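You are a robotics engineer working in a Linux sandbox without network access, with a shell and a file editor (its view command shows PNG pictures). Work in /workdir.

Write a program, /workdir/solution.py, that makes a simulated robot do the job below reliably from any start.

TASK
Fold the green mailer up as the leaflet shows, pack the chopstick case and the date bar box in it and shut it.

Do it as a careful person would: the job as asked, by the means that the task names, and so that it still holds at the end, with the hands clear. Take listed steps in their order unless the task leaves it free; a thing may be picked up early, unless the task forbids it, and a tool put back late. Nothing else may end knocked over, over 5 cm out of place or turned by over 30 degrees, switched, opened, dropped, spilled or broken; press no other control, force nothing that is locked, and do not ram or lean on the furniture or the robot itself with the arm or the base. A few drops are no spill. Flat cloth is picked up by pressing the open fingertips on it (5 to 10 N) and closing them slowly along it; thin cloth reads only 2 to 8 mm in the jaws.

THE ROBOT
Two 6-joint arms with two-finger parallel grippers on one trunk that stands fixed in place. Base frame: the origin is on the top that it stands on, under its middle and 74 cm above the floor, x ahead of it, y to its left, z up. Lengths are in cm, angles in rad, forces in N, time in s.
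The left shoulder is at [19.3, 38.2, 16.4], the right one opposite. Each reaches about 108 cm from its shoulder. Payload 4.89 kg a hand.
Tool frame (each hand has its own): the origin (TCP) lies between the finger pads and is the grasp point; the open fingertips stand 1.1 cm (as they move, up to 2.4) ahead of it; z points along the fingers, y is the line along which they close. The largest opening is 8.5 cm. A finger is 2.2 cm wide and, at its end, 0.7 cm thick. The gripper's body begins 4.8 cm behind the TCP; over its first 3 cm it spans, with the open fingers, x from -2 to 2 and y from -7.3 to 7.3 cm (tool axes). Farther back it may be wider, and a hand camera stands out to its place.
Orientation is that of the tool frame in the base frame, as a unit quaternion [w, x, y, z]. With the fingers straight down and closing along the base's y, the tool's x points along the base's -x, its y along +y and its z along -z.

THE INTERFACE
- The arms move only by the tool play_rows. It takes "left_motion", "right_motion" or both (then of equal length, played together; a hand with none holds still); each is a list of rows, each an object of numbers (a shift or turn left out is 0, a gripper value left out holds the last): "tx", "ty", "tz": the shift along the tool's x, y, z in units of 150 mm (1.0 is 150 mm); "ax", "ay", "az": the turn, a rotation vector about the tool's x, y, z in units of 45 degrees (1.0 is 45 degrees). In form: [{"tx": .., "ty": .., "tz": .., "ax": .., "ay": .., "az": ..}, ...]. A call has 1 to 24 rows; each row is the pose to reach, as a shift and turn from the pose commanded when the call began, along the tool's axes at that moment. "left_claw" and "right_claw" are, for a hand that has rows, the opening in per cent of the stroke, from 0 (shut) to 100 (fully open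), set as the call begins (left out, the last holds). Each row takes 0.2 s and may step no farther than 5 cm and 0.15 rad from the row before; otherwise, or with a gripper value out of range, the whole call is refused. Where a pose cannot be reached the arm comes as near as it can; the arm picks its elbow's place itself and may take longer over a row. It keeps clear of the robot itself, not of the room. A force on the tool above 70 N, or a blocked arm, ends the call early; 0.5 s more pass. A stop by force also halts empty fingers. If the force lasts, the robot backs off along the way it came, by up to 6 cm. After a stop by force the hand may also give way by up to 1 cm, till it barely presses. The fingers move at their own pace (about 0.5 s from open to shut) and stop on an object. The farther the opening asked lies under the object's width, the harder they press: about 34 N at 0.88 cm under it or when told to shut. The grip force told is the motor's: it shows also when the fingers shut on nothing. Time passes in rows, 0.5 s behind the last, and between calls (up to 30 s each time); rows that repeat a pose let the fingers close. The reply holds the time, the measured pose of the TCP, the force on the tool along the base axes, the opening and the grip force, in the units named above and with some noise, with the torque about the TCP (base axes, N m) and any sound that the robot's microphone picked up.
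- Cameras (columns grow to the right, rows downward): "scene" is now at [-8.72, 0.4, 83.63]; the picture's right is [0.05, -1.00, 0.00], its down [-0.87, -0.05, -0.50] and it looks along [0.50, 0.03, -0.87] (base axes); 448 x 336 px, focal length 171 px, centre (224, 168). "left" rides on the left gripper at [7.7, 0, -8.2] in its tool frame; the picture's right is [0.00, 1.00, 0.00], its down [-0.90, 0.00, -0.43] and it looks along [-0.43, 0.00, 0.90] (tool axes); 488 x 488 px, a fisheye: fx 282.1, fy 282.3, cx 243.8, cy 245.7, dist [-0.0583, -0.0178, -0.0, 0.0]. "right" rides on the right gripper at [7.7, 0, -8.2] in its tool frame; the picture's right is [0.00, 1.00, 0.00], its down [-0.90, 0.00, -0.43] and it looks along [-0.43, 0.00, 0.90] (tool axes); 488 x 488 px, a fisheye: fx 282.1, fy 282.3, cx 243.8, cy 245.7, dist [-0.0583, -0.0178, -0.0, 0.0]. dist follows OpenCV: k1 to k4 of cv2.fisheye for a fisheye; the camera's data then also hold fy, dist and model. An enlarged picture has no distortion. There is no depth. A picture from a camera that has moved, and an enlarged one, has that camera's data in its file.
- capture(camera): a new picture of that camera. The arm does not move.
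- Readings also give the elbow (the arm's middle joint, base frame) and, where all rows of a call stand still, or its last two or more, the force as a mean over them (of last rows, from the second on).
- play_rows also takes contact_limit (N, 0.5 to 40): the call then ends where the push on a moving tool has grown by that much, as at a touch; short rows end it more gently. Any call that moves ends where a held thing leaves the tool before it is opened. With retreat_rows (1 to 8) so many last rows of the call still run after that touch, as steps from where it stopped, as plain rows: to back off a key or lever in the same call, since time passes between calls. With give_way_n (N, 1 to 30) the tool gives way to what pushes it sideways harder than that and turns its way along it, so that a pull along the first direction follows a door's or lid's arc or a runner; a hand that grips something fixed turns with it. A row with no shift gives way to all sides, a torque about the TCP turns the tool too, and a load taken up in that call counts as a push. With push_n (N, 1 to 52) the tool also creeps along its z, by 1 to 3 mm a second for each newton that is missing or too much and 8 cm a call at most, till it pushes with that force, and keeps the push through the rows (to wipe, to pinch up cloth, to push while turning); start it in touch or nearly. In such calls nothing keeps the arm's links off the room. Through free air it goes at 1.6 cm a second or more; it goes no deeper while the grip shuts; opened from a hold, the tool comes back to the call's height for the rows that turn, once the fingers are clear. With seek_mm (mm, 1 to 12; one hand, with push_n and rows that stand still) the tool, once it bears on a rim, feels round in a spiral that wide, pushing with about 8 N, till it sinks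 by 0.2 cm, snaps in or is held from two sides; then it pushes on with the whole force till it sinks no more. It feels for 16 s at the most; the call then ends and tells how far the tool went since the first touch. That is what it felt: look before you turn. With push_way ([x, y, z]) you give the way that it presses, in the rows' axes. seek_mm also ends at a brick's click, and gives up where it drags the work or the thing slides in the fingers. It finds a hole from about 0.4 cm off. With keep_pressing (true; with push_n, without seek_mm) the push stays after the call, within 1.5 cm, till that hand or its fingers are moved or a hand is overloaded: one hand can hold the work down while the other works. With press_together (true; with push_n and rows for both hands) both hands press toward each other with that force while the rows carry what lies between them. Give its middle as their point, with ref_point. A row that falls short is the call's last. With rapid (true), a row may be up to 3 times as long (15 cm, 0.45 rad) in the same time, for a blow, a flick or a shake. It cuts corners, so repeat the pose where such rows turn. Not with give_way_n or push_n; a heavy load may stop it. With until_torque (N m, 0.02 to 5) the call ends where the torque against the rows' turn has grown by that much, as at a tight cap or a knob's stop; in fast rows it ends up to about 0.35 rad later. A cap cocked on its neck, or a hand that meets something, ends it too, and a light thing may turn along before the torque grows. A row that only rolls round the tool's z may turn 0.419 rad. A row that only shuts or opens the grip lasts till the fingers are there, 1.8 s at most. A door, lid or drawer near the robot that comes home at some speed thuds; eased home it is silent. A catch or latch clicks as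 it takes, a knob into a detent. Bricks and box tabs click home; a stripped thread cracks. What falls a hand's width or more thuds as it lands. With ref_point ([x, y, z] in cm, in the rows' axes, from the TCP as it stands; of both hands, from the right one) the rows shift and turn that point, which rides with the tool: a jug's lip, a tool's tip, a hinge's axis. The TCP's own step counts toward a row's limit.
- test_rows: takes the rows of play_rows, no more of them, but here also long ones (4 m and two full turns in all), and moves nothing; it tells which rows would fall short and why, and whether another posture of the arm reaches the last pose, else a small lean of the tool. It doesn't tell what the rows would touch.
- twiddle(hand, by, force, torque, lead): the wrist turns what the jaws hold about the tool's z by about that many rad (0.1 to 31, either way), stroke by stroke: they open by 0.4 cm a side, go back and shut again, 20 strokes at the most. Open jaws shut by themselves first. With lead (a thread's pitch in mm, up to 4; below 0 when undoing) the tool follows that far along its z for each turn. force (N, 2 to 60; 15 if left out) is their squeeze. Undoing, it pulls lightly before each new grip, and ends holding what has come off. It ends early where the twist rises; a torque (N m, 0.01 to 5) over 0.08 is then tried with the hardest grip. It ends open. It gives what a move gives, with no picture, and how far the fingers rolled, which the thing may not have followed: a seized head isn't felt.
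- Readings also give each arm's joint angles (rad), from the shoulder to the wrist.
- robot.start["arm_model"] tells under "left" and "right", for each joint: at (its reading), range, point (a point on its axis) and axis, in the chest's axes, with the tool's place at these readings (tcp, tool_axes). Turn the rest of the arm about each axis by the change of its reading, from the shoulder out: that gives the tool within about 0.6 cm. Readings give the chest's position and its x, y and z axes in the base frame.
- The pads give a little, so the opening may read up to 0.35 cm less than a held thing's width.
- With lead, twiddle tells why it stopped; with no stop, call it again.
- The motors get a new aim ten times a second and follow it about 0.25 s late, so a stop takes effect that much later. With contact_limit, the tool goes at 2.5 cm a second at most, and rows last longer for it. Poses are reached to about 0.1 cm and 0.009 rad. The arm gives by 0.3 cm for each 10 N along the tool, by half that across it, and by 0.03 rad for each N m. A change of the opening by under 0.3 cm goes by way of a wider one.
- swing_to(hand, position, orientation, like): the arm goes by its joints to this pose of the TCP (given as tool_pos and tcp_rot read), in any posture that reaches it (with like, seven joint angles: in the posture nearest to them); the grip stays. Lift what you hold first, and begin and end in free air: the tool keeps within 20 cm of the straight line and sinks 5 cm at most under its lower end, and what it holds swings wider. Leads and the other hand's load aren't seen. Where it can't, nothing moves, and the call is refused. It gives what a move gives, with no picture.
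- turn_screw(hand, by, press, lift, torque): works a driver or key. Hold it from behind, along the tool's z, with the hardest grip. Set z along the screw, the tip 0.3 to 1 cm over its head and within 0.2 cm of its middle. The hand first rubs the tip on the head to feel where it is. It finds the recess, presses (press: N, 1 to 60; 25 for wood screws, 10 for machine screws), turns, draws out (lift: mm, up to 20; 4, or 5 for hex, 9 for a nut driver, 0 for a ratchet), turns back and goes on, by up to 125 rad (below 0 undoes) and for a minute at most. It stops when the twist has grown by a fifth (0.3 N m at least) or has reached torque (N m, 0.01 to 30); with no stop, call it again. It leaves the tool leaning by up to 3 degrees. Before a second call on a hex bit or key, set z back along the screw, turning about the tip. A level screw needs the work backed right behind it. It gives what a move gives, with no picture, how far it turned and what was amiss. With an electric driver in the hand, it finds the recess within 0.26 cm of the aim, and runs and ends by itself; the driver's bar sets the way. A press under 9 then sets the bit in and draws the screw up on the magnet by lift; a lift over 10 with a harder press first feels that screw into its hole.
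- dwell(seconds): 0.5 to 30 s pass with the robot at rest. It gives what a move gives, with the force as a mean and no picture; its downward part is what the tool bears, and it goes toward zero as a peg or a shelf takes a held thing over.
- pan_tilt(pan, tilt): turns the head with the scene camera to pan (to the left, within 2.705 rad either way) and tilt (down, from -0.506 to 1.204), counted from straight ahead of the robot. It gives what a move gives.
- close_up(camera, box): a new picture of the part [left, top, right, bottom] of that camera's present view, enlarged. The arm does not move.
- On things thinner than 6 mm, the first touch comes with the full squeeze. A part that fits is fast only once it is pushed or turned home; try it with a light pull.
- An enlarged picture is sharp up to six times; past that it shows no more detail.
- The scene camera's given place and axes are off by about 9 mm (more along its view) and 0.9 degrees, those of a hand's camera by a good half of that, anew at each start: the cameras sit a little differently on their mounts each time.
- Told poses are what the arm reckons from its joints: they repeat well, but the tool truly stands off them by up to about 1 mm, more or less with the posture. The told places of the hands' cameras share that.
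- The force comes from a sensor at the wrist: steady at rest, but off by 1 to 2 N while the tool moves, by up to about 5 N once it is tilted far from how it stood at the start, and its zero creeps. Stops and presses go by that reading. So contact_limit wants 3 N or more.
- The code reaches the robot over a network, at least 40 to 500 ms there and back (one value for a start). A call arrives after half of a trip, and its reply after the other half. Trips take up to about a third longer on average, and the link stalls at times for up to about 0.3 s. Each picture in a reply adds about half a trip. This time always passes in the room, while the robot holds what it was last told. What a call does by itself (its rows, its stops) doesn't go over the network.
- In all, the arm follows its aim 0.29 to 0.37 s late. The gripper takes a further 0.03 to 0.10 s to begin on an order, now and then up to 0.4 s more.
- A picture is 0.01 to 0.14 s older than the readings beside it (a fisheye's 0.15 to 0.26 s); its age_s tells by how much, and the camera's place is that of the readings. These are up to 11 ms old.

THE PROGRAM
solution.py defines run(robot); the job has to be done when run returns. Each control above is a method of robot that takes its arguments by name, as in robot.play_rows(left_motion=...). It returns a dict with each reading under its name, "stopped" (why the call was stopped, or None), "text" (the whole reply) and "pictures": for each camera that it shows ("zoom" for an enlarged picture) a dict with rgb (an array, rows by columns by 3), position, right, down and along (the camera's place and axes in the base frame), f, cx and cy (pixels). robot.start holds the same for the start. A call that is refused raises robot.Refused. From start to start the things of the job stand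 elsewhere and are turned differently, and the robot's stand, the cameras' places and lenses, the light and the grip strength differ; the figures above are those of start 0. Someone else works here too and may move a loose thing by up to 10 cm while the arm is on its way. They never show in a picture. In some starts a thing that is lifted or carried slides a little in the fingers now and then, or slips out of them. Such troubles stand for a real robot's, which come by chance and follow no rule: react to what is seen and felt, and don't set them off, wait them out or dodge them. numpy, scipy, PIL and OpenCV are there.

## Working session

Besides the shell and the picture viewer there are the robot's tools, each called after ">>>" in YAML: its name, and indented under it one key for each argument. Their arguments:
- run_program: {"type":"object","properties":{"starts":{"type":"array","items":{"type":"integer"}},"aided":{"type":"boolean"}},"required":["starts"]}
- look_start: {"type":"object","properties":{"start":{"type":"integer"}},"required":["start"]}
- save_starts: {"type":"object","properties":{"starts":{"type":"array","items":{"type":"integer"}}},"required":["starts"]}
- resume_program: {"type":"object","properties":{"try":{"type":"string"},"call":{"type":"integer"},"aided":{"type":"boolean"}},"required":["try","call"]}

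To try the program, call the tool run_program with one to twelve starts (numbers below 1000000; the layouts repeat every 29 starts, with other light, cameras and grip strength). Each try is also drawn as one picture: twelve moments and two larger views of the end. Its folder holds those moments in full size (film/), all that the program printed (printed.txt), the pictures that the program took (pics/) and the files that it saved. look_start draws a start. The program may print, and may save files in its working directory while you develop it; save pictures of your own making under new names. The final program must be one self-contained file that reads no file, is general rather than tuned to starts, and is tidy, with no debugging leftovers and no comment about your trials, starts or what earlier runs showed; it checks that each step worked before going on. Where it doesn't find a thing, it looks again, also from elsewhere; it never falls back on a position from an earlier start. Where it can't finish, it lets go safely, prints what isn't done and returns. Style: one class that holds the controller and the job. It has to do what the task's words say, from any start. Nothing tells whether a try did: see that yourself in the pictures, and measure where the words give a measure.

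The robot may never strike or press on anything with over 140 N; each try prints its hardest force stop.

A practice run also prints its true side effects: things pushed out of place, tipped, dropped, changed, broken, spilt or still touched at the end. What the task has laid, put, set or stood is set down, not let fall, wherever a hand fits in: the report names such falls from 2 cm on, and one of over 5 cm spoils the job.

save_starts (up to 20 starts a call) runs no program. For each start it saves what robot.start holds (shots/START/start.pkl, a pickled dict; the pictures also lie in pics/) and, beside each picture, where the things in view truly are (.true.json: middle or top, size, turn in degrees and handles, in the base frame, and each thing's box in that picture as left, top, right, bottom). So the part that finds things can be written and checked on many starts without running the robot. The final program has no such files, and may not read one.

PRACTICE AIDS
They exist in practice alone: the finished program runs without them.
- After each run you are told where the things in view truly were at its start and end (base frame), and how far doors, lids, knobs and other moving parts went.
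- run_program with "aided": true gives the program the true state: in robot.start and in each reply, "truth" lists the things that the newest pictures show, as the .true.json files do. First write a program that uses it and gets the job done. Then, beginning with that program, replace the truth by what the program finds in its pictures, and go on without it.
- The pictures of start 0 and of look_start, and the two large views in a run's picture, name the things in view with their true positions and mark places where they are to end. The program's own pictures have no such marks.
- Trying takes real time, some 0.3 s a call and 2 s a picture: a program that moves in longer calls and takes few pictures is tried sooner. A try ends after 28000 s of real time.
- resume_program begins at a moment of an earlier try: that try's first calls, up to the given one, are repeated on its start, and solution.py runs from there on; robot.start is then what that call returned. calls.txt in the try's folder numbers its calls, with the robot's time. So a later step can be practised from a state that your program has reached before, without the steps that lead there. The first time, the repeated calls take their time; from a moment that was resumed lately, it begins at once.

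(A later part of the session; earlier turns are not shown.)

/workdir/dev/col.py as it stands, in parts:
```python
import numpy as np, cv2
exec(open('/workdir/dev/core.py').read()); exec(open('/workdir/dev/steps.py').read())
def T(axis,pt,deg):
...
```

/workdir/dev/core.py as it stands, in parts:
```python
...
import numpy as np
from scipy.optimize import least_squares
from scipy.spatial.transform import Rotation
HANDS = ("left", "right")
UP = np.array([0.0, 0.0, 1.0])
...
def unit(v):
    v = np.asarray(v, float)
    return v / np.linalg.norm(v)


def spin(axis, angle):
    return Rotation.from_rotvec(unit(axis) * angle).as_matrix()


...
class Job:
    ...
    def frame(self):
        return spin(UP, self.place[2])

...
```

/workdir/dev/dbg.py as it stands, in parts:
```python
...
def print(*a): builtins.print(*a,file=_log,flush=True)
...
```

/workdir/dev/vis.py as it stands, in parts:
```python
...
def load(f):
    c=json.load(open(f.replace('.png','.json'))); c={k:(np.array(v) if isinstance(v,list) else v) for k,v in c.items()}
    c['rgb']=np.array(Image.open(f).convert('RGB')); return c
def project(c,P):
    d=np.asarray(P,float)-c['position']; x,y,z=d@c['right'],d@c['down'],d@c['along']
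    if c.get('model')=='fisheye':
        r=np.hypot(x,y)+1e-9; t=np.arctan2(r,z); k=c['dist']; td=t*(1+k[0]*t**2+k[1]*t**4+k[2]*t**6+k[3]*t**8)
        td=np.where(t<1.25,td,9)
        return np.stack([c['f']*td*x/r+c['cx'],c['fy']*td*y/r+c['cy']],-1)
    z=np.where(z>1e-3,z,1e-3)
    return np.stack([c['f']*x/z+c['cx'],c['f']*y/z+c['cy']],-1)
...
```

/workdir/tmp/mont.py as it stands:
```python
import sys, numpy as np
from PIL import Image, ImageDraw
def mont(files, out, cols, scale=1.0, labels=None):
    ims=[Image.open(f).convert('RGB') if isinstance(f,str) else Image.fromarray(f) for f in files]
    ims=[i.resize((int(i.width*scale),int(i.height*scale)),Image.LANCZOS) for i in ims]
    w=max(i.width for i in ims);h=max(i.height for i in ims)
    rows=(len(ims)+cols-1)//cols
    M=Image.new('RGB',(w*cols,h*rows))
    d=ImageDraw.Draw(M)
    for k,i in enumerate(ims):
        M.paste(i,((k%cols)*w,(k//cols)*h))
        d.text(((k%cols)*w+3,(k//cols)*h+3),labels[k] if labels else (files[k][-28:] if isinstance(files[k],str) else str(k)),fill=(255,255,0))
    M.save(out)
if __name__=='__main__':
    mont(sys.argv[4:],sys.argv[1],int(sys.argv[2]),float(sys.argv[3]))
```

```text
truly, parts that move: green mailer front wall turns from 90 (shut) to 0 (open) degrees: 0 at the start, 0 to 0 on the way, 0 at the end; green mailer left front ear turns from 90 (shut) to 0 (open) degrees: -0 at the start, -0 to -0 on the way, -0 at the end; green mailer right front ear turns from 90 (shut) to 0 (open) degrees: -0 at the start, -0 to -0 on the way, -0 at the end; green mailer right inner wall turns from 90 (shut) to 0 (open) degrees: 0 at the start, 0 to 0 on the way, 0 at the end; green mailer right wall top turns from 90 (shut) to 0 (open) degrees: 0 at the start, 0 to 0 on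 the way, 0 at the end; green mailer left inner wall turns from 90 (shut) to 0 (open) degrees: 0 at the start, 0 to 0 on the way, 0 at the end; green mailer right outer wall turns from 90 (shut) to 0 (open) degrees: 0 at the start, 0 to 0 on the way, 0 at the end; green mailer left wall top turns from 90 (shut) to 0 (open) degrees: 0 at the start, 0 to 0 on the way, 0 at the end

start 15: the program ran to its end; ended at 18 s after 17 calls; force stops 0; side effects: none; picture: runs/037_start15/film.png
truly, at the start (base frame, cm): green mailer middle [10.0, -17.4, 0.2], turned -99.0 degrees; chopstick case middle [23.6, 12.8, 1.0], turned -168.0 degrees; green mailer inside top [10.4, -17.4, 0.3], turned -99.0 degrees; date bar box middle [19.9, -43.7, 1.0], turned 68.0 degrees; leaflet middle [53.7, -24.9, 13.3], turned -94.0 degrees; green mailer left lid wing middle [31.1, -8.9, 0.2], turned to 0.0 degrees (shut 90.0, open 0.0); green mailer tuck flap middle [38.3, -21.9, 0.2], turned to -0.0 degrees (shut 90.0, open 0.0); green mailer left back ear middle [21.6, -6.2, 0.2], turned to 0.0 degrees (shut 90.0, open 0.0); green mailer lid middle [29.1, -20.4, 0.2], turned to -0.0 degrees (shut 90.0, open 0.0); green mailer back wall middle [19.7, -18.9, 0.2], turned to -0.0 degrees (shut 90.0, open 0.0); lid middle [57.5, -111.0, 10.7], turned -102.0 degrees; green mailer left inner wall middle [13.3, 3.4, 0.2], turned to 0.0 degrees (shut 90.0, open 0.0)
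truly, at the end (base frame, cm): green mailer middle [10.0, -17.4, 0.2], turned -99.0 degrees; chopstick case middle [23.6, 12.8, 1.0], turned -168.0 degrees; green mailer inside top [10.4, -17.4, 0.3], turned -99.0 degrees; date bar box middle [19.9, -43.7, 1.0], turned 68.0 degrees; green mailer lid middle [29.1, -20.4, 0.2], turned to -0.0 degrees (shut 90.0, open 0.0); green mailer left lid wing middle [31.1, -8.9, 0.2], turned to 0.0 degrees (shut 90.0, open 0.0); green mailer back wall middle [19.7, -18.9, 0.2], turned to -0.0 degrees (shut 90.0, open 0.0); green mailer left back ear middle [21.6, -6.2, 0.2], turned to 0.0 degrees (shut 90.0, open 0.0); green mailer tuck flap middle [38.3, -21.9, 0.2], turned to -0.0 degrees (shut 90.0, open 0.0); green mailer left inner wall middle [13.3, 3.4, 0.2], turned to 0.0 degrees (shut 90.0, open 0.0); green mailer left outer wall middle [12.2, -3.8, 0.2], turned to 0.0 degrees (shut 90.0, open 0.0); green mailer right lid wing middle [27.4, -32.0, 0.2], turned to 0.0 degrees (shut 90.0, open 0.0); green mailer left wall top middle [12.8, -0.2, 0.2], turned to 0.0 degrees (shut 90.0, open 0.0); green mailer right back ear middle [17.5, -31.6, 0.2], turned to 0.0 degrees (shut 90.0, open 0.0); leaflet middle [53.7, -24.9, 13.3], turned -94.0 degrees; green mailer right outer wall middle [7.9, -30.9, 0.2], turned to 0.0 degrees (shut 90.0, open 0.0)
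truly, parts that move: green mailer left lid wing turns from 90 (shut) to 0 (open) degrees: 0 at the start, 0 to 0 on the way, 0 at the end; green mailer tuck flap turns from 90 (shut) to 0 (open) degrees: -0 at the start, -0 to -0 on the way, -0 at the end; green mailer left back ear turns from 90 (shut) to 0 (open) degrees: 0 at the start, 0 to 0 on the way, 0 at the end; green mailer lid turns from 90 (shut) to 0 (open) degrees: -0 at the start, -0 to -0 on the way, -0 at the end; green mailer back wall turns from 90 (shut) to 0 (open) degrees: -0 at the start, -0 to -0 on the way, -0 at the end; green mailer left inner wall turns from 90 (shut) to 0 (open) degrees: 0 at the start, 0 to 0 on the way, 0 at the end; green mailer right lid wing turns from 90 (shut) to 0 (open) degrees: 0 at the start, 0 to 0 on the way, 0 at the end; green mailer right back ear turns from 90 (shut) to 0 (open) degrees: 0 at the start, 0 to 0 on the way, 0 at the end

start 18: the program ran to its end; ended at 21 s after 17 calls; force stops 0; side effects: none; picture: runs/037_start18/film.png
truly, at the start (base frame, cm): green mailer middle [28.6, -6.3, 0.2], turned 125.0 degrees; chopstick case middle [33.9, -60.1, 1.0], turned 35.0 degrees; green mailer inside top [28.2, -6.5, 0.3], turned 125.0 degrees; date bar box middle [14.2, 24.2, 1.0], turned 177.0 degrees; green mailer left front ear middle [43.8, -11.4, 0.2], turned to -0.0 degrees (shut 90.0, open 0.0); green mailer front wall middle [36.6, -0.7, 0.2], turned to 0.0 degrees (shut 90.0, open 0.0); green mailer right front ear middle [29.1, 9.8, 0.2], turned to -0.0 degrees (shut 90.0, open 0.0); green mailer left outer wall middle [36.4, -17.5, 0.2], turned to 0.0 degrees (shut 90.0, open 0.0); green mailer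 left wall top middle [38.5, -20.6, 0.2], turned to 0.0 degrees (shut 90.0, open 0.0)
truly, at the end (base frame, cm): green mailer middle [28.6, -6.3, 0.2], turned 125.0 degrees; chopstick case middle [33.9, -60.1, 1.0], turned 35.0 degrees; green mailer inside top [28.2, -6.5, 0.3], turned 125.0 degrees; date bar box middle [14.2, 24.2, 1.0], turned 177.0 degrees; green mailer right front ear middle [29.1, 9.8, 0.2], turned to -0.0 degrees (shut 90.0, open 0.0); green mailer back wall middle [20.6, -11.9, 0.2], turned to -0.0 degrees (shut 90.0, open 0.0); green mailer left back ear middle [28.0, -22.3, 0.2], turned to 0.0 degrees (shut 90.0, open 0.0); green mailer right wall top middle [18.7, 8.0, 0.2], turned to 0.0 degrees (shut 90.0, open 0.0); green mailer right inner wall middle [16.6, 11.0, 0.2], turned to 0.0 degrees (shut 90.0, open 0.0); green mailer right outer wall middle [20.8, 5.0, 0.2], turned to 0.0 degrees (shut 90.0, open 0.0); green mailer left outer wall middle [36.4, -17.5, 0.2], turned to 0.0 degrees (shut 90.0, open 0.0); green mailer lid middle [12.7, -17.3, 0.2], turned to -0.0 degrees (shut 90.0, open 0.0); green mailer left wall top middle [38.5, -20.6, 0.2], turned to 0.0 degrees (shut 90.0, open 0.0); green mailer left lid wing middle [19.3, -27.0, 0.2], turned to 0.0 degrees (shut 90.0, open 0.0); green mailer front wall middle [36.6, -0.7, 0.2], turned to 0.0 degrees (shut 90.0, open 0.0); green mailer left inner wall middle [40.6, -23.5, 0.2], turned to 0.0 degrees (shut 90.0, open 0.0)
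truly, parts that move: green mailer left front ear turns from 90 (shut) to 0 (open) degrees: -0 at the start, -0 to -0 on the way, -0 at the end; green mailer front wall turns from 90 (shut) to 0 (open) degrees: 0 at the start, 0 to 0 on the way, 0 at the end; green mailer right front ear turns from 90 (shut) to 0 (open) degrees: -0 at the start, -0 to -0 on the way, -0 at the end; green mailer left outer wall turns from 90 (shut) to 0 (open) degrees: 0 at the start, 0 to 0 on the way, 0 at the end; green mailer left wall top turns from 90 (shut) to 0 (open) degrees: 0 at the start, 0 to 0 on the way, 0 at the end; green mailer left inner wall turns from 90 (shut) to 0 (open) degrees: 0 at the start, 0 to 0 on the way, 0 at the end; green mailer left back ear turns from 90 (shut) to 0 (open) degrees: 0 at the start, 0 to 0 on the way, 0 at the end; green mailer left lid wing turns from 90 (shut) to 0 (open) degrees: 0 at the start, 0 to 0 on the way, 0 at the end

start 23: the program ran to its end; ended at 19 s after 17 calls; force stops 0; side effects: none; picture: runs/037_start23/film.png
truly, at the start (base frame, cm): green mailer middle [11.6, -23.3, 0.2], turned -94.0 degrees; chopstick case middle [20.2, 17.4, 1.0], turned 71.0 degrees; green mailer inside top [12.0, -23.4, 0.3], turned -94.0 degrees; date bar box middle [25.2, -52.0, 1.0], turned 32.0 degrees; leaflet middle [55.1, -20.4, 13.3], turned -89.0 degrees; green mailer left lid wing middle [31.8, -13.1, 0.2], turned to 0.0 degrees (shut 90.0, open 0.0); green mailer tuck flap middle [40.1, -25.4, 0.2], turned to -0.0 degrees (shut 90.0, open 0.0); green mailer lid middle [30.9, -24.7, 0.2], turned to -0.0 degrees (shut 90.0, open 0.0); green mailer left back ear middle [22.1, -11.2, 0.2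], turned to 0.0 degrees (shut 90.0, open 0.0); green mailer back wall middle [21.3, -24.0, 0.2], turned to -0.0 degrees (shut 90.0, open 0.0); green mailer right lid wing middle [30.1, -36.4, 0.2], turned to 0.0 degrees (shut 90.0, open 0.0)
truly, at the end (base frame, cm): green mailer middle [11.6, -23.3, 0.2], turned -94.0 degrees; chopstick case middle [20.2, 17.4, 1.0], turned 71.0 degrees; green mailer inside top [12.0, -23.4, 0.3], turned -94.0 degrees; date bar box middle [25.2, -52.0, 1.0], turned 32.0 degrees; green mailer left back ear middle [22.1, -11.2, 0.2], turned to 0.0 degrees (shut 90.0, open 0.0); green mailer left lid wing middle [31.8, -13.1, 0.2], turned to 0.0 degrees (shut 90.0, open 0.0); green mailer back wall middle [21.3, -24.0, 0.2], turned to -0.0 degrees (shut 90.0, open 0.0); green mailer lid middle [30.9, -24.7, 0.2], turned to -0.0 degrees (shut 90.0, open 0.0); green mailer left outer wall middle [12.6, -9.7, 0.2], turned to 0.0 degrees (shut 90.0, open 0.0); green mailer left wall top middle [12.8, -6.0, 0.2], turned to 0.0 degrees (shut 90.0, open 0.0); green mailer left inner wall middle [13.1, -2.4, 0.2], turned to 0.0 degrees (shut 90.0, open 0.0); green mailer tuck flap middle [40.1, -25.4, 0.2], turned to -0.0 degrees (shut 90.0, open 0.0); green mailer right lid wing middle [30.1, -36.4, 0.2], turned to 0.0 degrees (shut 90.0, open 0.0); leaflet middle [55.1, -20.4, 13.3], turned -89.0 degrees; green mailer left front ear middle [2.9, -9.8, 0.2], turned to -0.0 degrees (shut 90.0, open 0.0); green mailer right back ear middle [20.2, -36.9, 0.2], turned to 0.0 degrees (shut 90.0, open 0.0)
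truly, parts that move: green mailer left lid wing turns from 90 (shut) to 0 (open) degrees: 0 at the start, 0 to 0 on the way, 0 at the end; green mailer tuck flap turns from 90 (shut) to 0 (open) degrees: -0 at the start, -0 to -0 on the way, -0 at the end; green mailer lid turns from 90 (shut) to 0 (open) degrees: -0 at the start, -0 to -0 on the way, -0 at the end; green mailer left back ear turns from 90 (shut) to 0 (open) degrees: 0 at the start, 0 to 0 on the way, 0 at the end; green mailer back wall turns from 90 (shut) to 0 (open) degrees: -0 at the start, -0 to -0 on the way, -0 at the end; green mailer right lid wing turns from 90 (shut) to 0 (open) degrees: 0 at the start, 0 to 0 on the way, 0 at the end; green mailer right back ear turns from 90 (shut) to 0 (open) degrees: 0 at the start, 0 to 0 on the way, 0 at the end; green mailer right outer wall turns from 90 (shut) to 0 (open) degrees: 0 at the start, 0 to 0 on the way, 0 at the end

start 25: the program ran to its end; ended at 18 s after 17 calls; force stops 0; side effects: none; picture: runs/037_start25/film.png
truly, at the start (base frame, cm): green mailer middle [12.1, 18.0, 0.2], turned -99.0 degrees; chopstick case middle [28.0, 48.7, 1.0], turned 2.0 degrees; green mailer inside top [12.4, 18.0, 0.3], turned -99.0 degrees; date bar box middle [28.9, -9.3, 1.0], turned -10.0 degrees; leaflet middle [54.8, 12.0, 13.3], turned -92.0 degrees; green mailer tuck flap middle [40.3, 13.6, 0.2], turned to -0.0 degrees (shut 90.0, open 0.0); green mailer right lid wing middle [29.4, 3.5, 0.2], turned to 0.0 degrees (shut 90.0, open 0.0); green mailer lid middle [31.2, 15.0, 0.2], turned to -0.0 degrees (shut 90.0, open 0.0); mug middle [57.5, 67.0, 4.8], turned -102.0 degrees; green mailer left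 lid wing middle [33.1, 26.6, 0.2], turned to 0.0 degrees (shut 90.0, open 0.0); green mailer right back ear middle [19.6, 3.8, 0.2], turned to 0.0 degrees (shut 90.0, open 0.0); green mailer back wall middle [21.7, 16.5, 0.2], turned to -0.0 degrees (shut 90.0, open 0.0); green mailer left back ear middle [23.5, 29.3, 0.2], turned to 0.0 degrees (shut 90.0, open 0.0)
truly, at the end (base frame, cm): green mailer middle [12.1, 18.0, 0.2], turned -99.0 degrees; chopstick case middle [28.0, 48.7, 1.0], turned 2.0 degrees; green mailer inside top [12.4, 18.0, 0.3], turned -99.0 degrees; date bar box middle [28.9, -9.3, 1.0], turned -10.0 degrees; green mailer back wall middle [21.7, 16.5, 0.2], turned to -0.0 degrees (shut 90.0, open 0.0); green mailer lid middle [31.2, 15.0, 0.2], turned to -0.0 degrees (shut 90.0, open 0.0); green mailer right lid wing middle [29.4, 3.5, 0.2], turned to 0.0 degrees (shut 90.0, open 0.0); green mailer right back ear middle [19.6, 3.8, 0.2], turned to 0.0 degrees (shut 90.0, open 0.0); green mailer tuck flap middle [40.3, 13.6, 0.2], turned to -0.0 degrees (shut 90.0, open 0.0); green mailer left lid wing middle [33.1, 26.6, 0.2], turned to 0.0 degrees (shut 90.0, open 0.0); green mailer left back ear middle [23.5, 29.3, 0.2], turned to 0.0 degrees (shut 90.0, open 0.0); green mailer right outer wall middle [9.9, 4.5, 0.2], turned to 0.0 degrees (shut 90.0, open 0.0); green mailer right inner wall middle [8.8, -2.7, 0.2], turned to 0.0 degrees (shut 90.0, open 0.0); green mailer right wall top middle [9.4, 0.9, 0.2], turned to 0.0 degrees (shut 90.0, open 0.0); green mailer left outer wall middle [14.2, 31.6, 0.2], turned to 0.0 degrees (shut 90.0, open 0.0); leaflet middle [54.8, 12.0, 13.3], turned -92.0 degrees
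truly, parts that move: green mailer tuck flap turns from 90 (shut) to 0 (open) degrees: -0 at the start, -0 to -0 on the way, -0 at the end; green mailer right lid wing turns from 90 (shut) to 0 (open) degrees: 0 at the start, 0 to 0 on the way, 0 at the end; green mailer lid turns from 90 (shut) to 0 (open) degrees: -0 at the start, -0 to -0 on the way, -0 at the end; green mailer left lid wing turns from 90 (shut) to 0 (open) degrees: 0 at the start, 0 to 0 on the way, 0 at the end; green mailer right back ear turns from 90 (shut) to 0 (open) degrees: 0 at the start, 0 to 0 on the way, 0 at the end; green mailer back wall turns from 90 (shut) to 0 (open) degrees: -0 at the start, -0 to -0 on the way, -0 at the end; green mailer left back ear turns from 90 (shut) to 0 (open) degrees: 0 at the start, 0 to 0 on the way, 0 at the end; green mailer left inner wall turns from 90 (shut) to 0 (open) degrees: 0 at the start, 0 to 0 on the way, 0 at the end

start 26: the program ran to its end; ended at 19 s after 17 calls; force stops 0; side effects: none; picture: runs/037_start26/film.png
truly, at the start (base frame, cm): green mailer middle [21.6, 3.8, 0.2], turned 92.0 degrees; chopstick case middle [19.6, -33.0, 1.0], turned -61.0 degrees; green mailer inside top [21.2, 3.8, 0.3], turned 92.0 degrees; date bar box middle [31.7, 33.7, 1.0], turned 55.0 degrees; green mailer left front ear middle [31.8, -8.6, 0.2], turned to -0.0 degrees (shut 90.0, open 0.0); green mailer front wall middle [31.4, 4.3, 0.2], turned to 0.0 degrees (shut 90.0, open 0.0); green mailer left wall top middle [22.4, -13.5, 0.2], turned to -0.0 degrees (shut 90.0, open 0.0); green mailer left inner wall middle [22.5, -17.2, 0.2], turned to -0.0 degrees (shut 90.0, open 0.0); green mailer left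 outer wall middle [22.2, -9.8, 0.2], turned to 0.0 degrees (shut 90.0, open 0.0)
truly, at the end (base frame, cm): green mailer middle [21.6, 3.8, 0.2], turned 92.0 degrees; chopstick case middle [19.6, -33.0, 1.0], turned -61.0 degrees; green mailer inside top [21.2, 3.8, 0.3], turned 92.0 degrees; date bar box middle [31.7, 33.7, 1.0], turned 55.0 degrees; green mailer left wall top middle [22.4, -13.5, 0.2], turned to -0.0 degrees (shut 90.0, open 0.0); green mailer left inner wall middle [22.5, -17.2, 0.2], turned to -0.0 degrees (shut 90.0, open 0.0); green mailer right front ear middle [30.7, 17.1, 0.2], turned to -0.0 degrees (shut 90.0, open 0.0); green mailer left outer wall middle [22.2, -9.8, 0.2], turned to 0.0 degrees (shut 90.0, open 0.0); green mailer right outer wall middle [21.1, 17.5, 0.2], turned to 0.0 degrees (shut 90.0, open 0.0); green mailer left front ear middle [31.8, -8.6, 0.2], turned to -0.0 degrees (shut 90.0, open 0.0); green mailer right wall top middle [20.9, 21.2, 0.2], turned to 0.0 degrees (shut 90.0, open 0.0); green mailer front wall middle [31.4, 4.3, 0.2], turned to 0.0 degrees (shut 90.0, open 0.0); green mailer right inner wall middle [20.7, 24.8, 0.2], turned to 0.0 degrees (shut 90.0, open 0.0); green mailer left back ear middle [12.6, -9.4, 0.2], turned to 0.0 degrees (shut 90.0, open 0.0); green mailer right back ear middle [11.5, 16.3, 0.2], turned to 0.0 degrees (shut 90.0, open 0.0); green mailer back wall middle [11.9, 3.4, 0.2], turned to 0.0 degrees (shut 90.0, open 0.0)
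truly, parts that move: green mailer left front ear turns from 90 (shut) to 0 (open) degrees: -0 at the start, -0 to -0 on the way, -0 at the end; green mailer front wall turns from 90 (shut) to 0 (open) degrees: 0 at the start, 0 to 0 on the way, 0 at the end; green mailer left wall top turns from 90 (shut) to 0 (open) degrees: -0 at the start, -0 to -0 on the way, -0 at the end; green mailer left inner wall turns from 90 (shut) to 0 (open) degrees: -0 at the start, -0 to -0 on the way, -0 at the end; green mailer left outer wall turns from 90 (shut) to 0 (open) degrees: 0 at the start, 0 to 0 on the way, 0 at the end; green mailer right front ear turns from 90 (shut) to 0 (open) degrees: -0 at the start, -0 to -0 on the way, -0 at the end; green mailer right inner wall turns from 90 (shut) to 0 (open) degrees: 0 at the start, 0 to 0 on the way, 0 at the end; green mailer right wall top turns from 90 (shut) to 0 (open) degrees: 0 at the start, 0 to 0 on the way, 0 at the end
```

```bash
cd /workdir; cat runs/037_*/log.txt | head; python3 - <<'E'
import sys,pickle; sys.path.insert(0,'tmp'); from mont import mont
D=pickle.load(open('runs/037_start3/data.pkl','rb'))
ks=[k for k in D if 'truth' not in k]
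mont([D[k]['rgb'] for k in ks],'tmp/m.png',4,0.8,ks); print(ks, D['homezoom']['rgb'].shape, D['left0'].keys())
E
```

```text
['homescene', 'homezoom', 'itemleft', 'itemright', 'left0', 'right0', 'left1', 'right1', 'left2', 'right2', 'inscene'] (336, 448, 3) dict_keys(['position', 'right', 'down', 'along', 'f', 'cx', 'cy', 'fy', 'dist', 'model', 'age_s', 'rgb'])
```

View /workdir/tmp/m.png

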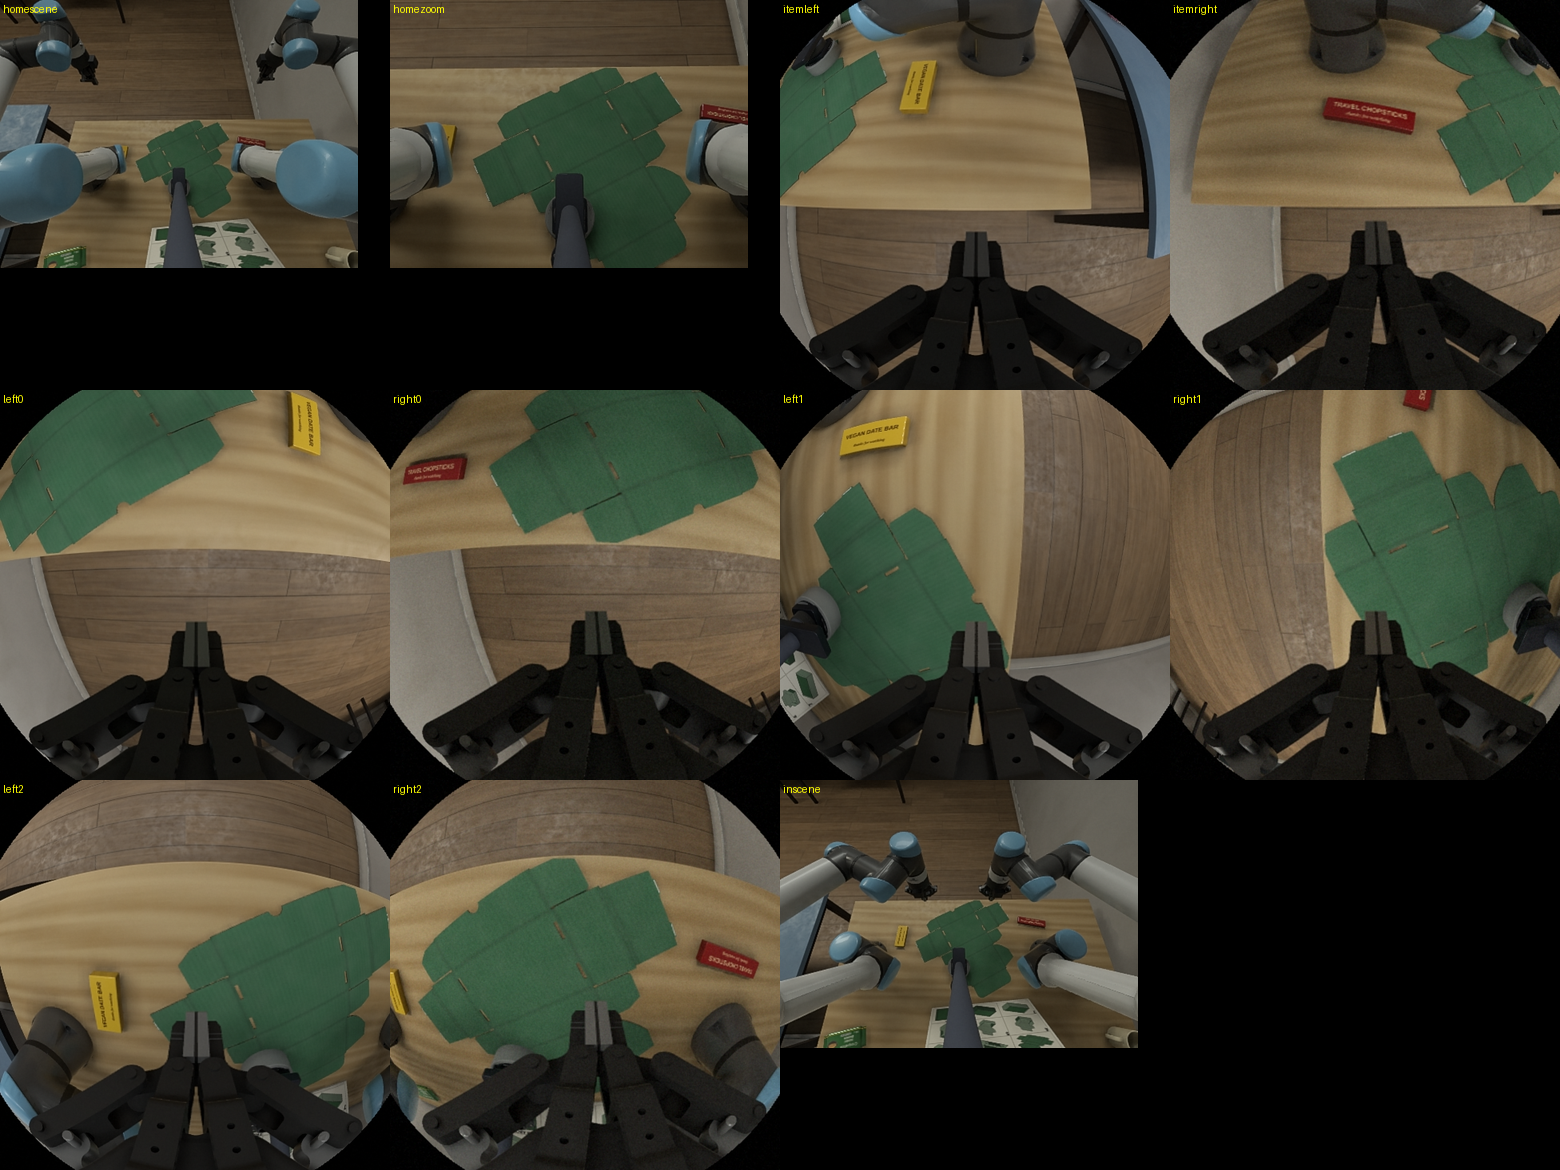

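```bash
cd /workdir; cat > tmp/e12.py <<'E'
import sys,pickle,glob; sys.path.insert(0,'dev'); sys.path.insert(0,'tmp')
from vis import *; from mont import mont
np.set_printoptions(precision=2,suppress=True,linewidth=200)
def arr(c): return {k:(np.array(v) if isinstance(v,list) else v) for k,v in c.items()}
def ch(c,P):
    p=project(c,P).astype(np.float32); ok=(p[:,0]>0)&(p[:,1]>0)&(p[:,0]<c['rgb'].shape[1]-1)&(p[:,1]<c['rgb'].shape[0]-1)
    if ok.mean()<0.7: return None
    v=c['rgb'][p[ok,1].astype(int),p[ok,0].astype(int)].astype(float); v=np.median(v,0)
    return np.array([(v[1]-v[0])/(v[1]+v[0]),(v[1]-v[2])/(v[1]+v[2]),v.mean()/100])
out={}
def add(c,T,tag):
    for t in T:
        if t['name'] in ('green mailer','chopstick case','date bar box'):
            a=np.radians(t['yaw']); g=np.random.rand(200,2)-.5; g*=np.array(t['size'][:2])*.6
            P=np.c_[t['centre'][0]+g[:,0]*np.cos(a)-g[:,1]*np.sin(a),t['centre'][1]+g[:,0]*np.sin(a)+g[:,1]*np.cos(a),np.full(200,t['size'][2])]
            r=ch(c,P)
            if r is not None: out.setdefault(t['name']+tag,[]).append(r)
    P=np.c_[np.random.uniform(25,35,200),np.random.choice([-1,1],200)*np.random.uniform(30,50,200),np.zeros(200)]
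    r=ch(c,P)
    if r is not None: out.setdefault('wood'+tag,[]).append(r)
for f in glob.glob('runs/037_*/data.pkl'):
    D=pickle.load(open(f,'rb'))
    add(arr(D['inscene']),D['intruth'],' scene')
    for k in ('left2','right2'): add(arr(D[k]),D['intruth'],' hand')
for k,v in sorted(out.items()): print(k,len(v)); print(np.percentile(v,[0,15,50,85,100],axis=0).T)
D=pickle.load(open('runs/037_start3/data.pkl','rb'))
mont([D['right0']['rgb'][:200,100:400],D['right2']['rgb'][90:290,100:400]],'tmp/m.png',2,2.6)
E
python3 tmp/e12.py
```

```text
chopstick case hand 15
[[-0.56 -0.54 -0.4  -0.26 -0.2 ]
 [ 0.02  0.06  0.1   0.13  0.15]
 [ 0.44  0.54  0.7   0.95  1.04]]
chopstick case scene 12
[[-0.44 -0.39 -0.3  -0.13 -0.05]
 [ 0.03  0.1   0.14  0.19  0.28]
 [ 0.46  0.59  0.69  0.85  0.99]]
date bar box hand 17
[[-0.13 -0.12 -0.11 -0.09 -0.04]
 [ 0.1   0.47  0.52  0.54  0.59]
 [ 0.39  1.09  1.28  1.44  1.67]]
date bar box scene 12
[[-0.13 -0.12 -0.1  -0.08 -0.04]
 [ 0.13  0.26  0.42  0.46  0.47]
 [ 0.64  1.03  1.21  1.36  1.54]]
green mailer hand 24
[[0.14 0.19 0.21 0.23 0.25]
 [0.11 0.12 0.16 0.19 0.2 ]
 [0.42 0.68 0.79 0.93 1.07]]
green mailer scene 12
[[0.17 0.2  0.22 0.23 0.25]
 [0.1  0.14 0.17 0.19 0.21]
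 [0.43 0.62 0.67 0.83 0.87]]
wood scene 12
[[-0.12 -0.11 -0.09 -0.07 -0.05]
 [ 0.11  0.13  0.17  0.2   0.2 ]
 [ 0.83  0.92  1.16  1.36  1.46]]
```

View /workdir/tmp/m.png

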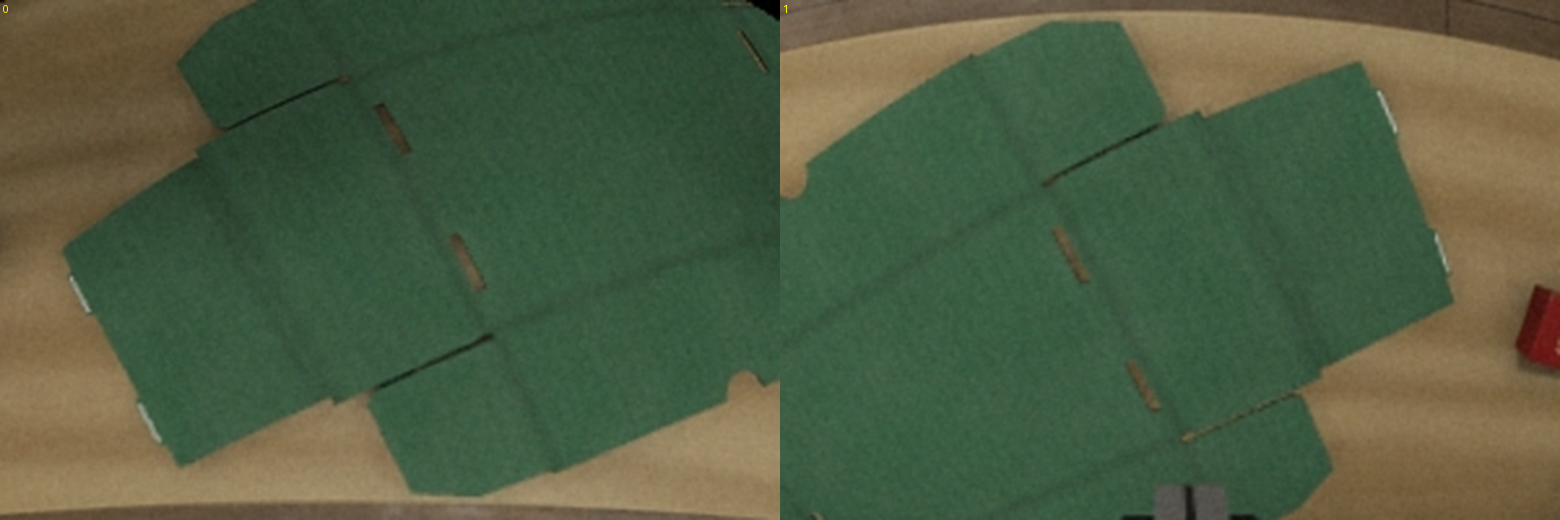

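```bash
cd /workdir; cat > dev/eyes.py <<'E'

# ---- what the things look like


def mirrored(half):
    return half + [(-u, v) for u, v in half[::-1]]


def mailer_panels():
    """name: (parent, a point of the crease, its axis, outline in the flat blank), parents first."""
    panels = {
        "base": (None, (0, 0), U, mirrored([(10.33, -6.4), (10.33, 6.4)])),
        "front": ("base", (0, -6.4), -U, mirrored([(0, -12.1), (0.8, -12.45), (1.1, -13.1), (10, -13.1), (10, -6.4)])),
        "back": ("base", (0, 6.4), U, mirrored([(10, 6.4), (10, 13.1)])),
        "lid": ("back", (0, 13.1), U, mirrored([(9.2, 13.1), (9.2, 25.6)])),
        "flap": ("lid", (0, 25.6), U, mirrored([(8.8, 25.6), (8.8, 29.8), (8.2, 31.1), (6.9, 31.7)]))}
    ear = [(10, 6.7), (15.95, 6.7), (15.95, 11.2), (14.2, 12.8), (10, 12.8)]
    for side in (1, -1):
        for name, parent, u, outline in (
                ("front ear", "front", 10, [(a, -b) for a, b in ear]),
                ("back ear", "back", 10, ear),
                ("wing", "lid", 9.2, [(9.2, 13.4), (11, 14.1), (12.6, 15.5), (13.8, 17), (14.8, 18.7), (14.8, 23), (9.2, 25)]),
                ("outer", "base", 10.33, [(10.33, -6.55), (17.03, -6.55), (17.03, 6.55), (10.33, 6.55)]),
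                ("top", ("outer", side), 17.03, [(17.03, -6.2), (17.72, -6.2), (17.72, 6.2), (17.03, 6.2)]),
                ("inner", ("top", side), 17.72, [(17.72, -6.2), (24.3, -6.2), (24.3, 6.2), (17.72, 6.2)])):
            panels[name, side] = parent, (u * side, 0), -V * side, [(a * side, b) for a, b in outline]
    return panels


class Shape:
    """A thing made of hinged plates of one colour, and where it is believed to be."""

    def __init__(self, colour, thickness, panels):
        self.colour, self.thickness, self.panels = colour, thickness, panels
        self.state = dict.fromkeys(["x", "y", "yaw", *panels], 0.0)
        self.rims = {}
        for name, (_, _, _, outline) in panels.items():
            corners = np.array(outline, float)
            self.rims[name] = np.vstack([np.linspace(a, b, int(np.linalg.norm(b - a) / 0.8) + 2)[:-1]
                                         for a, b in zip(corners, np.roll(corners, -1, 0))])

    def plates(self, state, marks=None):
        """Each plate's rim (or other marks on it), on its lower and its upper face, in the base frame."""
        frames, out = {None: (spin(UP, np.radians(state["yaw"])), np.array([state["x"], state["y"], 0.0]))}, []
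        for name, (parent, crease, axis, _) in self.panels.items():
            (R, t), turn = frames[parent], spin(axis, np.radians(state[name]))
            crease = np.r_[crease, self.thickness / 2]
            R, t = frames[name] = R @ turn, t + R @ (crease - turn @ crease)
            lower = (marks or self.rims)[name] @ R[:, :2].T + t
            out.append(np.array([lower, lower + R[:, 2] * self.thickness]))
        return out


def project(view, points, fix):
    """Pixels of points, with the camera shifted and turned from its told place by fix."""
    d = (points - view["position"]) @ np.array([view["right"], view["down"], view["along"]]).T
    x, y, z = np.moveaxis((d - fix[:3]) @ cv2.Rodrigues(np.radians(fix[3:]))[0], -1, 0)
    if view.get("model") == "fisheye":
        r = np.hypot(x, y) + 1e-9
        t = np.minimum(np.arctan2(r, z), 1.4)
        scale = t * np.polyval([*view["dist"][::-1], 1], t * t) / r
    else:
        scale = 1 / np.maximum(z, 1.0)
    return np.stack([view["f"] * x * scale + view["cx"] - HALF_PIXEL, view.get("fy", view["f"]) * y * scale + view["cy"] - HALF_PIXEL], -1)


HALF_PIXEL = 0.5


def shade(view, colour):
    """How much each pixel has of a colour, from 0 to 1."""
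    if colour not in view:
        r, g, b = np.moveaxis(cv2.GaussianBlur(np.float32(view["rgb"]), (0, 0), 0.7), -1, 0)
        cool, warm = (g - r) / (g + r + 12), (g - b) / (g + b + 12)
        view[colour] = np.float32(np.clip({
            "green": lambda: (cool + 0.01) / 0.11 * (warm > 0.01),
            "red": lambda: (-cool - 0.17) / 0.14 * (warm < 0.3),
            "yellow": lambda: (warm - 0.25) / 0.13 * (cool > -0.22),
            "wood": lambda: (cool < -0.025) & (cool > -0.2) & (warm > 0.04) & (warm < 0.3)}[colour](), 0, 1))
    return view[colour]


def pick(image, pixels):
    """The image's values at these pixels; 0 outside."""
    x, y = np.moveaxis(pixels, -1, 0)
    return map_coordinates(image, [y, x], order=1)


def outline_marks(view, plates, fix):
    """Which points of the plates' rims lie on the thing's outline in a picture, and the outward ways there."""
    height, width = view["rgb"].shape[:2]
    mask, spots, normals = np.zeros((3 * height, 3 * width), np.uint8), [], []
    for plate in plates:
        pixels = project(view, plate, fix)
        fine = np.int32(np.clip(pixels, -3000, 3000) * 48 + 16)
        for face in fine:
            cv2.fillPoly(mask, [face], 1, shift=4)
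        for wall in np.stack([fine[0], fine[1], np.roll(fine[1], 1, 0), np.roll(fine[0], 1, 0)], 1):
            cv2.fillConvexPoly(mask, wall, 1, shift=4)
        ahead, behind = np.roll(pixels, -1, 1) - pixels, pixels - np.roll(pixels, 1, 1)
        ahead, behind = (d / (np.linalg.norm(d, axis=2, keepdims=True) + 1e-9) for d in (ahead, behind))
        spots.append(pixels)
        normals.append(ahead[..., ::-1] * [1, -1] * ((ahead * behind).sum(2, keepdims=True) > 0.95))
    spots, normals = np.hstack(spots).reshape(-1, 2), np.hstack(normals).reshape(-1, 2)
    free = [np.all([pick(mask, 3 * (spots + way * d * normals) + 1) == 0 for d in (0.9, 2.5, 4)], 0) for way in (1, -1)]
    inside = np.all((spots > 4) & (spots < [width - 5, height - 5]), 1)
    which = np.flatnonzero((free[0] != free[1]) & inside)
    return which, spots[which], (normals * np.where(free[0], 1, -1)[:, None])[which]


def edges(view, colour, spots, normals, reach):
    """Along each normal, the nearest step from the colour to the table: whether there is one, and where."""
    steps = np.arange(-reach - 3, reach + 4)
    pixels = spots[:, None] + steps[:, None] * normals[:, None]
    own, wood = pick(shade(view, colour), pixels), pick(shade(view, "wood"), pixels)
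    drop = np.minimum(own[:, 1:-5] - own[:, 5:-1], np.maximum(wood[:, 5:-1], wood[:, 6:])) * (own[:, 2:-4] >= 0.5) * (own[:, 3:-3] < 0.5)
    best = np.argmax(np.minimum(drop, 0.6) - 0.2 * abs(steps[3:-3]) / reach, 1)
    rows = np.arange(len(spots))
    inner, outer = own[rows, best + 2], own[rows, best + 3]
    offset = steps[best + 2] + (inner - 0.5) / np.maximum(inner - outer, 1e-3)
    return drop[rows, best] > 0.5, spots + offset[:, None] * normals


class Eyes:
    def __init__(self):
        self.mounts = {(camera, k): 0.0 for camera in ("scene", *HANDS) for k in range(6)}

    def fix(self, view, mounts=None):
        return np.array([(mounts or self.mounts)[view["camera"], k] for k in range(6)])

    def search(self, shape, views, xs, ys, yaws):
        """Put a shape where it best covers its colour; the share of it that is seen there."""
        marks = {name: np.mean([rim, np.roll(rim, len(rim) // 3, 0)], 0, ) for name, rim in shape.rims.items()}
        marks = {name: np.average([rim, 0 * rim + rim.mean(0)], 0, [4, 1]) for name, rim in shape.rims.items()}
        body = np.hstack(shape.plates({**shape.state, "x": 0, "y": 0, "yaw": 0}, marks))[1]
        body = body[::max(len(body) // 130, 1)]
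        places = np.stack(np.meshgrid(xs, ys, [0.0]), -1).reshape(-1, 1, 3)
        best = -1.0
        for yaw in yaws:
            points = places + body @ spin(UP, np.radians(yaw)).T
            scores = np.mean([pick(shade(view, shape.colour) - shade(view, "wood"), project(view, points, self.fix(view))).mean(1) for view in views], 0)
            if scores.max() > best:
                best = scores.max()
                shape.state.update(zip(("x", "y", "yaw"), (*places[scores.argmax(), 0, :2], yaw)))
        return best

    def fit(self, shape, views, doubt, reaches=(14, 8, 4, 3)):
        """Fit a shape's outline to pictures; doubt gives each free figure's spread. The share of the outline found."""
        state = {**shape.state, **self.mounts}
        prior, spread = np.array([state[k] for k in doubt]), np.array(list(doubt.values()), float)
        guess = np.zeros(len(doubt))
        at = lambda z: {**state, **dict(zip(doubt, prior + z * spread))}
        for reach in reaches:
            now, seen, shares = at(guess), [], []
            plates = shape.plates(now)
            for view in views:
                which, spots, normals = outline_marks(view, plates, self.fix(view, now))
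                found, spots = edges(view, shape.colour, spots, normals, reach)
                seen.append((view, which[found], spots[found], normals[found]))
                shares.append((found.sum(), len(found)))

            def misses(z):
                now = at(z)
                points = np.hstack(shape.plates(now)).reshape(-1, 3)
                off = np.concatenate([((project(view, points[which], self.fix(view, now)) - spots) * normals).sum(1)
                                      for view, which, spots, normals in seen])
                scale = reach / 4
                return np.r_[np.sign(off) * np.sqrt(np.log1p((off / scale) ** 2)), z]
            result = least_squares(misses, guess, max_nfev=8, diff_step=None)
            guess = result.x
        now = at(guess)
        for figures in (shape.state, self.mounts):
            figures.update({k: now[k] for k in figures})
        self.shares, self.rms = shares, np.median(abs(result.fun[:-len(guess)])) * reach / 4
        self.sure = dict(zip(doubt, spread * np.sqrt(np.diag(np.linalg.inv(result.jac.T @ result.jac)))))
        return np.sum(shares, 0)[0] / max(np.sum(shares, 0)[1], 1)
E
python3 - <<'E'
s=open('/workdir/dev/core.py').read()
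s=s.replace("from scipy.optimize","from scipy.ndimage import map_coordinates\nfrom scipy.optimize").replace("    return Rotation.from_rotvec(unit(axis) * angle).as_matrix()\n","    return cv2.Rodrigues(unit(axis) * angle)[0]\n")
open('/workdir/dev/core.py','w').write(s)
E
cat > tmp/v1.py <<'E'
import sys,pickle,glob,time; sys.path.insert(0,'tmp')
exec(open('dev/core.py').read()); exec(open('dev/steps.py').read()); exec(open('dev/eyes.py').read())
from mont import mont
np.set_printoptions(precision=2,suppress=True,linewidth=200)
def arr(c,cam): return {**{k:(np.array(v) if isinstance(v,list) else v) for k,v in c.items()},'camera':cam}
def calib(f,verbose=True):
    D=pickle.load(open(f,'rb')); T={t['name']:t for t in D['intruth']}; m=T['green mailer']
    e=Eyes(); M=Shape('green',0.3,mailer_panels()); t0=time.time()
    z=arr(D['homezoom'],'scene'); sc=arr(D['inscene'],'scene')
    s=e.search(M,[sc],np.arange(2,40,2.),np.arange(-34,35,2.),range(0,360,6)); c0=[M.state[k] for k in ('x','y','yaw')]; t1=time.time()
    views=[arr(D[h+str(i)],h) for h in HANDS for i in range(3)]+[z]
    e.fit(M,[z],dict(x=3,y=3,yaw=6)); c1=[M.state[k] for k in ('x','y','yaw')]
    doubt=dict(x=3,y=3,yaw=4); doubt.update({(c,k):(0.4,0.4)[k>2]*(1.8 if c=='scene' else 1) for c in ('scene',*HANDS) for k in range(6)})
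    sh=e.fit(M,views,doubt,(28,14,8,4,3))
    err=lambda c:np.array([c[0]-m['centre'][0],c[1]-m['centre'][1],(c[2]-m['yaw']+180)%360-180])
    if verbose: print(f[5:17],'%.2f'%s,err(c0),err(c1),err([M.state[k] for k in ('x','y','yaw')]),'sh %.2f rms %.2f'%(sh,e.rms),np.array([e.sure[k] for k in ('x','y','yaw')]),'t %.1f %.1f'%(t1-t0,time.time()-t1))
    return e,M,views,D
if __name__=='__main__':
    R=[]
    for f in sorted(glob.glob('runs/037_*/data.pkl')):
        e,M,views,D=calib(f); R.append((e.mounts,M.state,f))
    pickle.dump(R,open('tmp/cal.pkl','wb'))
    print(np.array([[r[0][c,k] for c in ('scene',*HANDS) for k in range(6)] for r in R]))
E
python3 tmp/v1.py
```

```text
037_start0/d 0.90 [ 0.7 -0.1 -1. ] [ 1.48 -0.15 -1.21] [ 0.07  0.05 -0.01] sh 0.84 rms 0.43 [0.01 0.01 0.03] t 0.3 0.8
037_start1/d 0.91 [ 1.3 -1.2 -2. ] [ 2.25 -1.46 -0.44] [ 0.09 -0.14  0.11] sh 0.81 rms 0.44 [0.01 0.01 0.05] t 0.3 0.8
037_start11/ 0.73 [-2.2  1.1  1. ] [-0.68  0.23  0.75] [-0.08 -0.17  0.82] sh 0.83 rms 0.44 [0.01 0.01 0.03] t 0.3 0.9
037_start12/ 0.67 [-0.9 -0.6  1. ] [0.21 0.16 0.58] [-0.08  0.13 -0.29] sh 0.84 rms 0.41 [0.01 0.01 0.03] t 0.3 0.8
037_start15/ 0.79 [ 0.  -2.6  3. ] [-0.1  -1.91 -0.72] [-0.1   0.    0.26] sh 0.77 rms 0.37 [0.01 0.02 0.05] t 0.3 0.8
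037_start18/ 0.93 [ 1.4 -1.7  1. ] [ 1.16 -1.4   0.5 ] [-0.1  -0.06  0.1 ] sh 0.88 rms 0.42 [0.01 0.01 0.03] t 0.3 0.8
037_start23/ 0.71 [ 0.4 -0.7  4. ] [-0.06 -0.57  0.65] [-0.11 -0.2   0.22] sh 0.76 rms 0.45 [0.02 0.03 0.08] t 0.3 0.8
037_start25/ 0.80 [-0.1 -2.   3. ] [ 0.2  -1.11 -0.37] [-0.07  0.21 -0.33] sh 0.78 rms 0.42 [0.01 0.02 0.05] t 0.3 0.8
037_start26/ 0.86 [ 0.4 -1.8 -2. ] [ 0.61 -0.77 -0.54] [0.01 0.04 0.54] sh 0.79 rms 0.44 [0.01 0.01 0.03] t 0.3 0.8
037_start3/d 0.76 [-0.8  0.7  3. ] [-0.47 -0.1   0.06] [-0.09 -0.14 -0.12] sh 0.74 rms 0.41 [0.01 0.01 0.04] t 0.3 0.8
037_start7/d 0.79 [-1.1 -0.2 -1. ] [-0.99 -0.16 -0.27] [-0.06 -0.03  0.01] sh 0.82 rms 0.39 [0.01 0.01 0.04] t 0.3 0.8
037_start9/d 0.90 [-0.8  0.8  2. ] [-0.7   0.64  0.71] [0.03 0.09 0.14] sh 0.81 rms 0.43 [0.01 0.01 0.04] t 0.3 0.8
[[-0.74  1.94  1.4   0.44  0.52 -0.84 -0.24 -0.42 -0.38 -0.06 -0.14 -0.36  0.2   0.03 -0.45 -0.6  -0.17  0.3 ]
 [ 0.49  1.14  0.1  -0.7  -1.23 -0.65 -0.23 -0.34 -0.57 -0.66  0.27 -0.21 -0.21 -0.64  0.42  0.05 -0.06 -0.3 ]
 [ 0.11  0.79 -0.85  1.12  0.15  0.05 -0.23 -0.74 -0.86 -0.17 -0.66  0.21  0.42  0.6  -0.79  0.02 -0.08 -0.49]
 [-0.92  1.55 -3.58  1.3   0.21  0.4   0.64  0.08 -1.    0.26 -0.33  0.08 -0.04 -0.06 -0.21 -0.12 -0.3   0.16]
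 [ 0.22  0.63 -0.09  0.28 -1.5  -0.34  0.39 -1.24  0.46 -0.12  0.07 -0.44 -0.49 -0.27 -0.17  0.25  0.62 -0.4 ]
 [ 0.45  1.11  0.17 -0.05 -1.17  0.6  -0.17 -0.47  0.37 -0.22  0.14 -0.3   0.31  0.6   0.16  0.47  0.01 -0.67]
 [ 0.5  -0.04 -0.78  0.14 -0.53  0.5   0.67  0.44 -0.2  -0.69 -0.47  0.34 -0.1   0.38  0.37  0.14  0.47 -1.02]
 [-1.37 -0.62 -0.13 -0.54  0.02 -0.04  0.08  0.08 -1.21 -0.   -0.6   0.01  0.39 -0.63  0.04 -0.02 -0.25  0.08]
 [-0.23  2.65 -0.01  1.34 -0.42 -0.89 -0.09  0.05  0.37 -0.36  0.42  0.05  0.48  0.01 -0.78  0.48 -0.09 -0.24]
 [ 0.97  0.54 -1.89  0.64 -0.27  0.58  0.04 -0.3   0.06  0.38 -0.38 -0.47 -0.57  0.29  0.01 -0.01  0.24 -0.68]
 [-0.99  0.74 -1.1   1.22  0.66 -0.4   0.15  0.27 -0.88  0.27  0.21 -0.01  0.18 -0.75 -0.35 -0.15  0.08  0.25]
 [ 0.15  1.59  0.11  1.39  0.27  0.59 -0.25  0.16 -0.49  0.73 -0.49  0.42  0.01 -0.13 -1.42  0.04  0.25 -0.05]]
```

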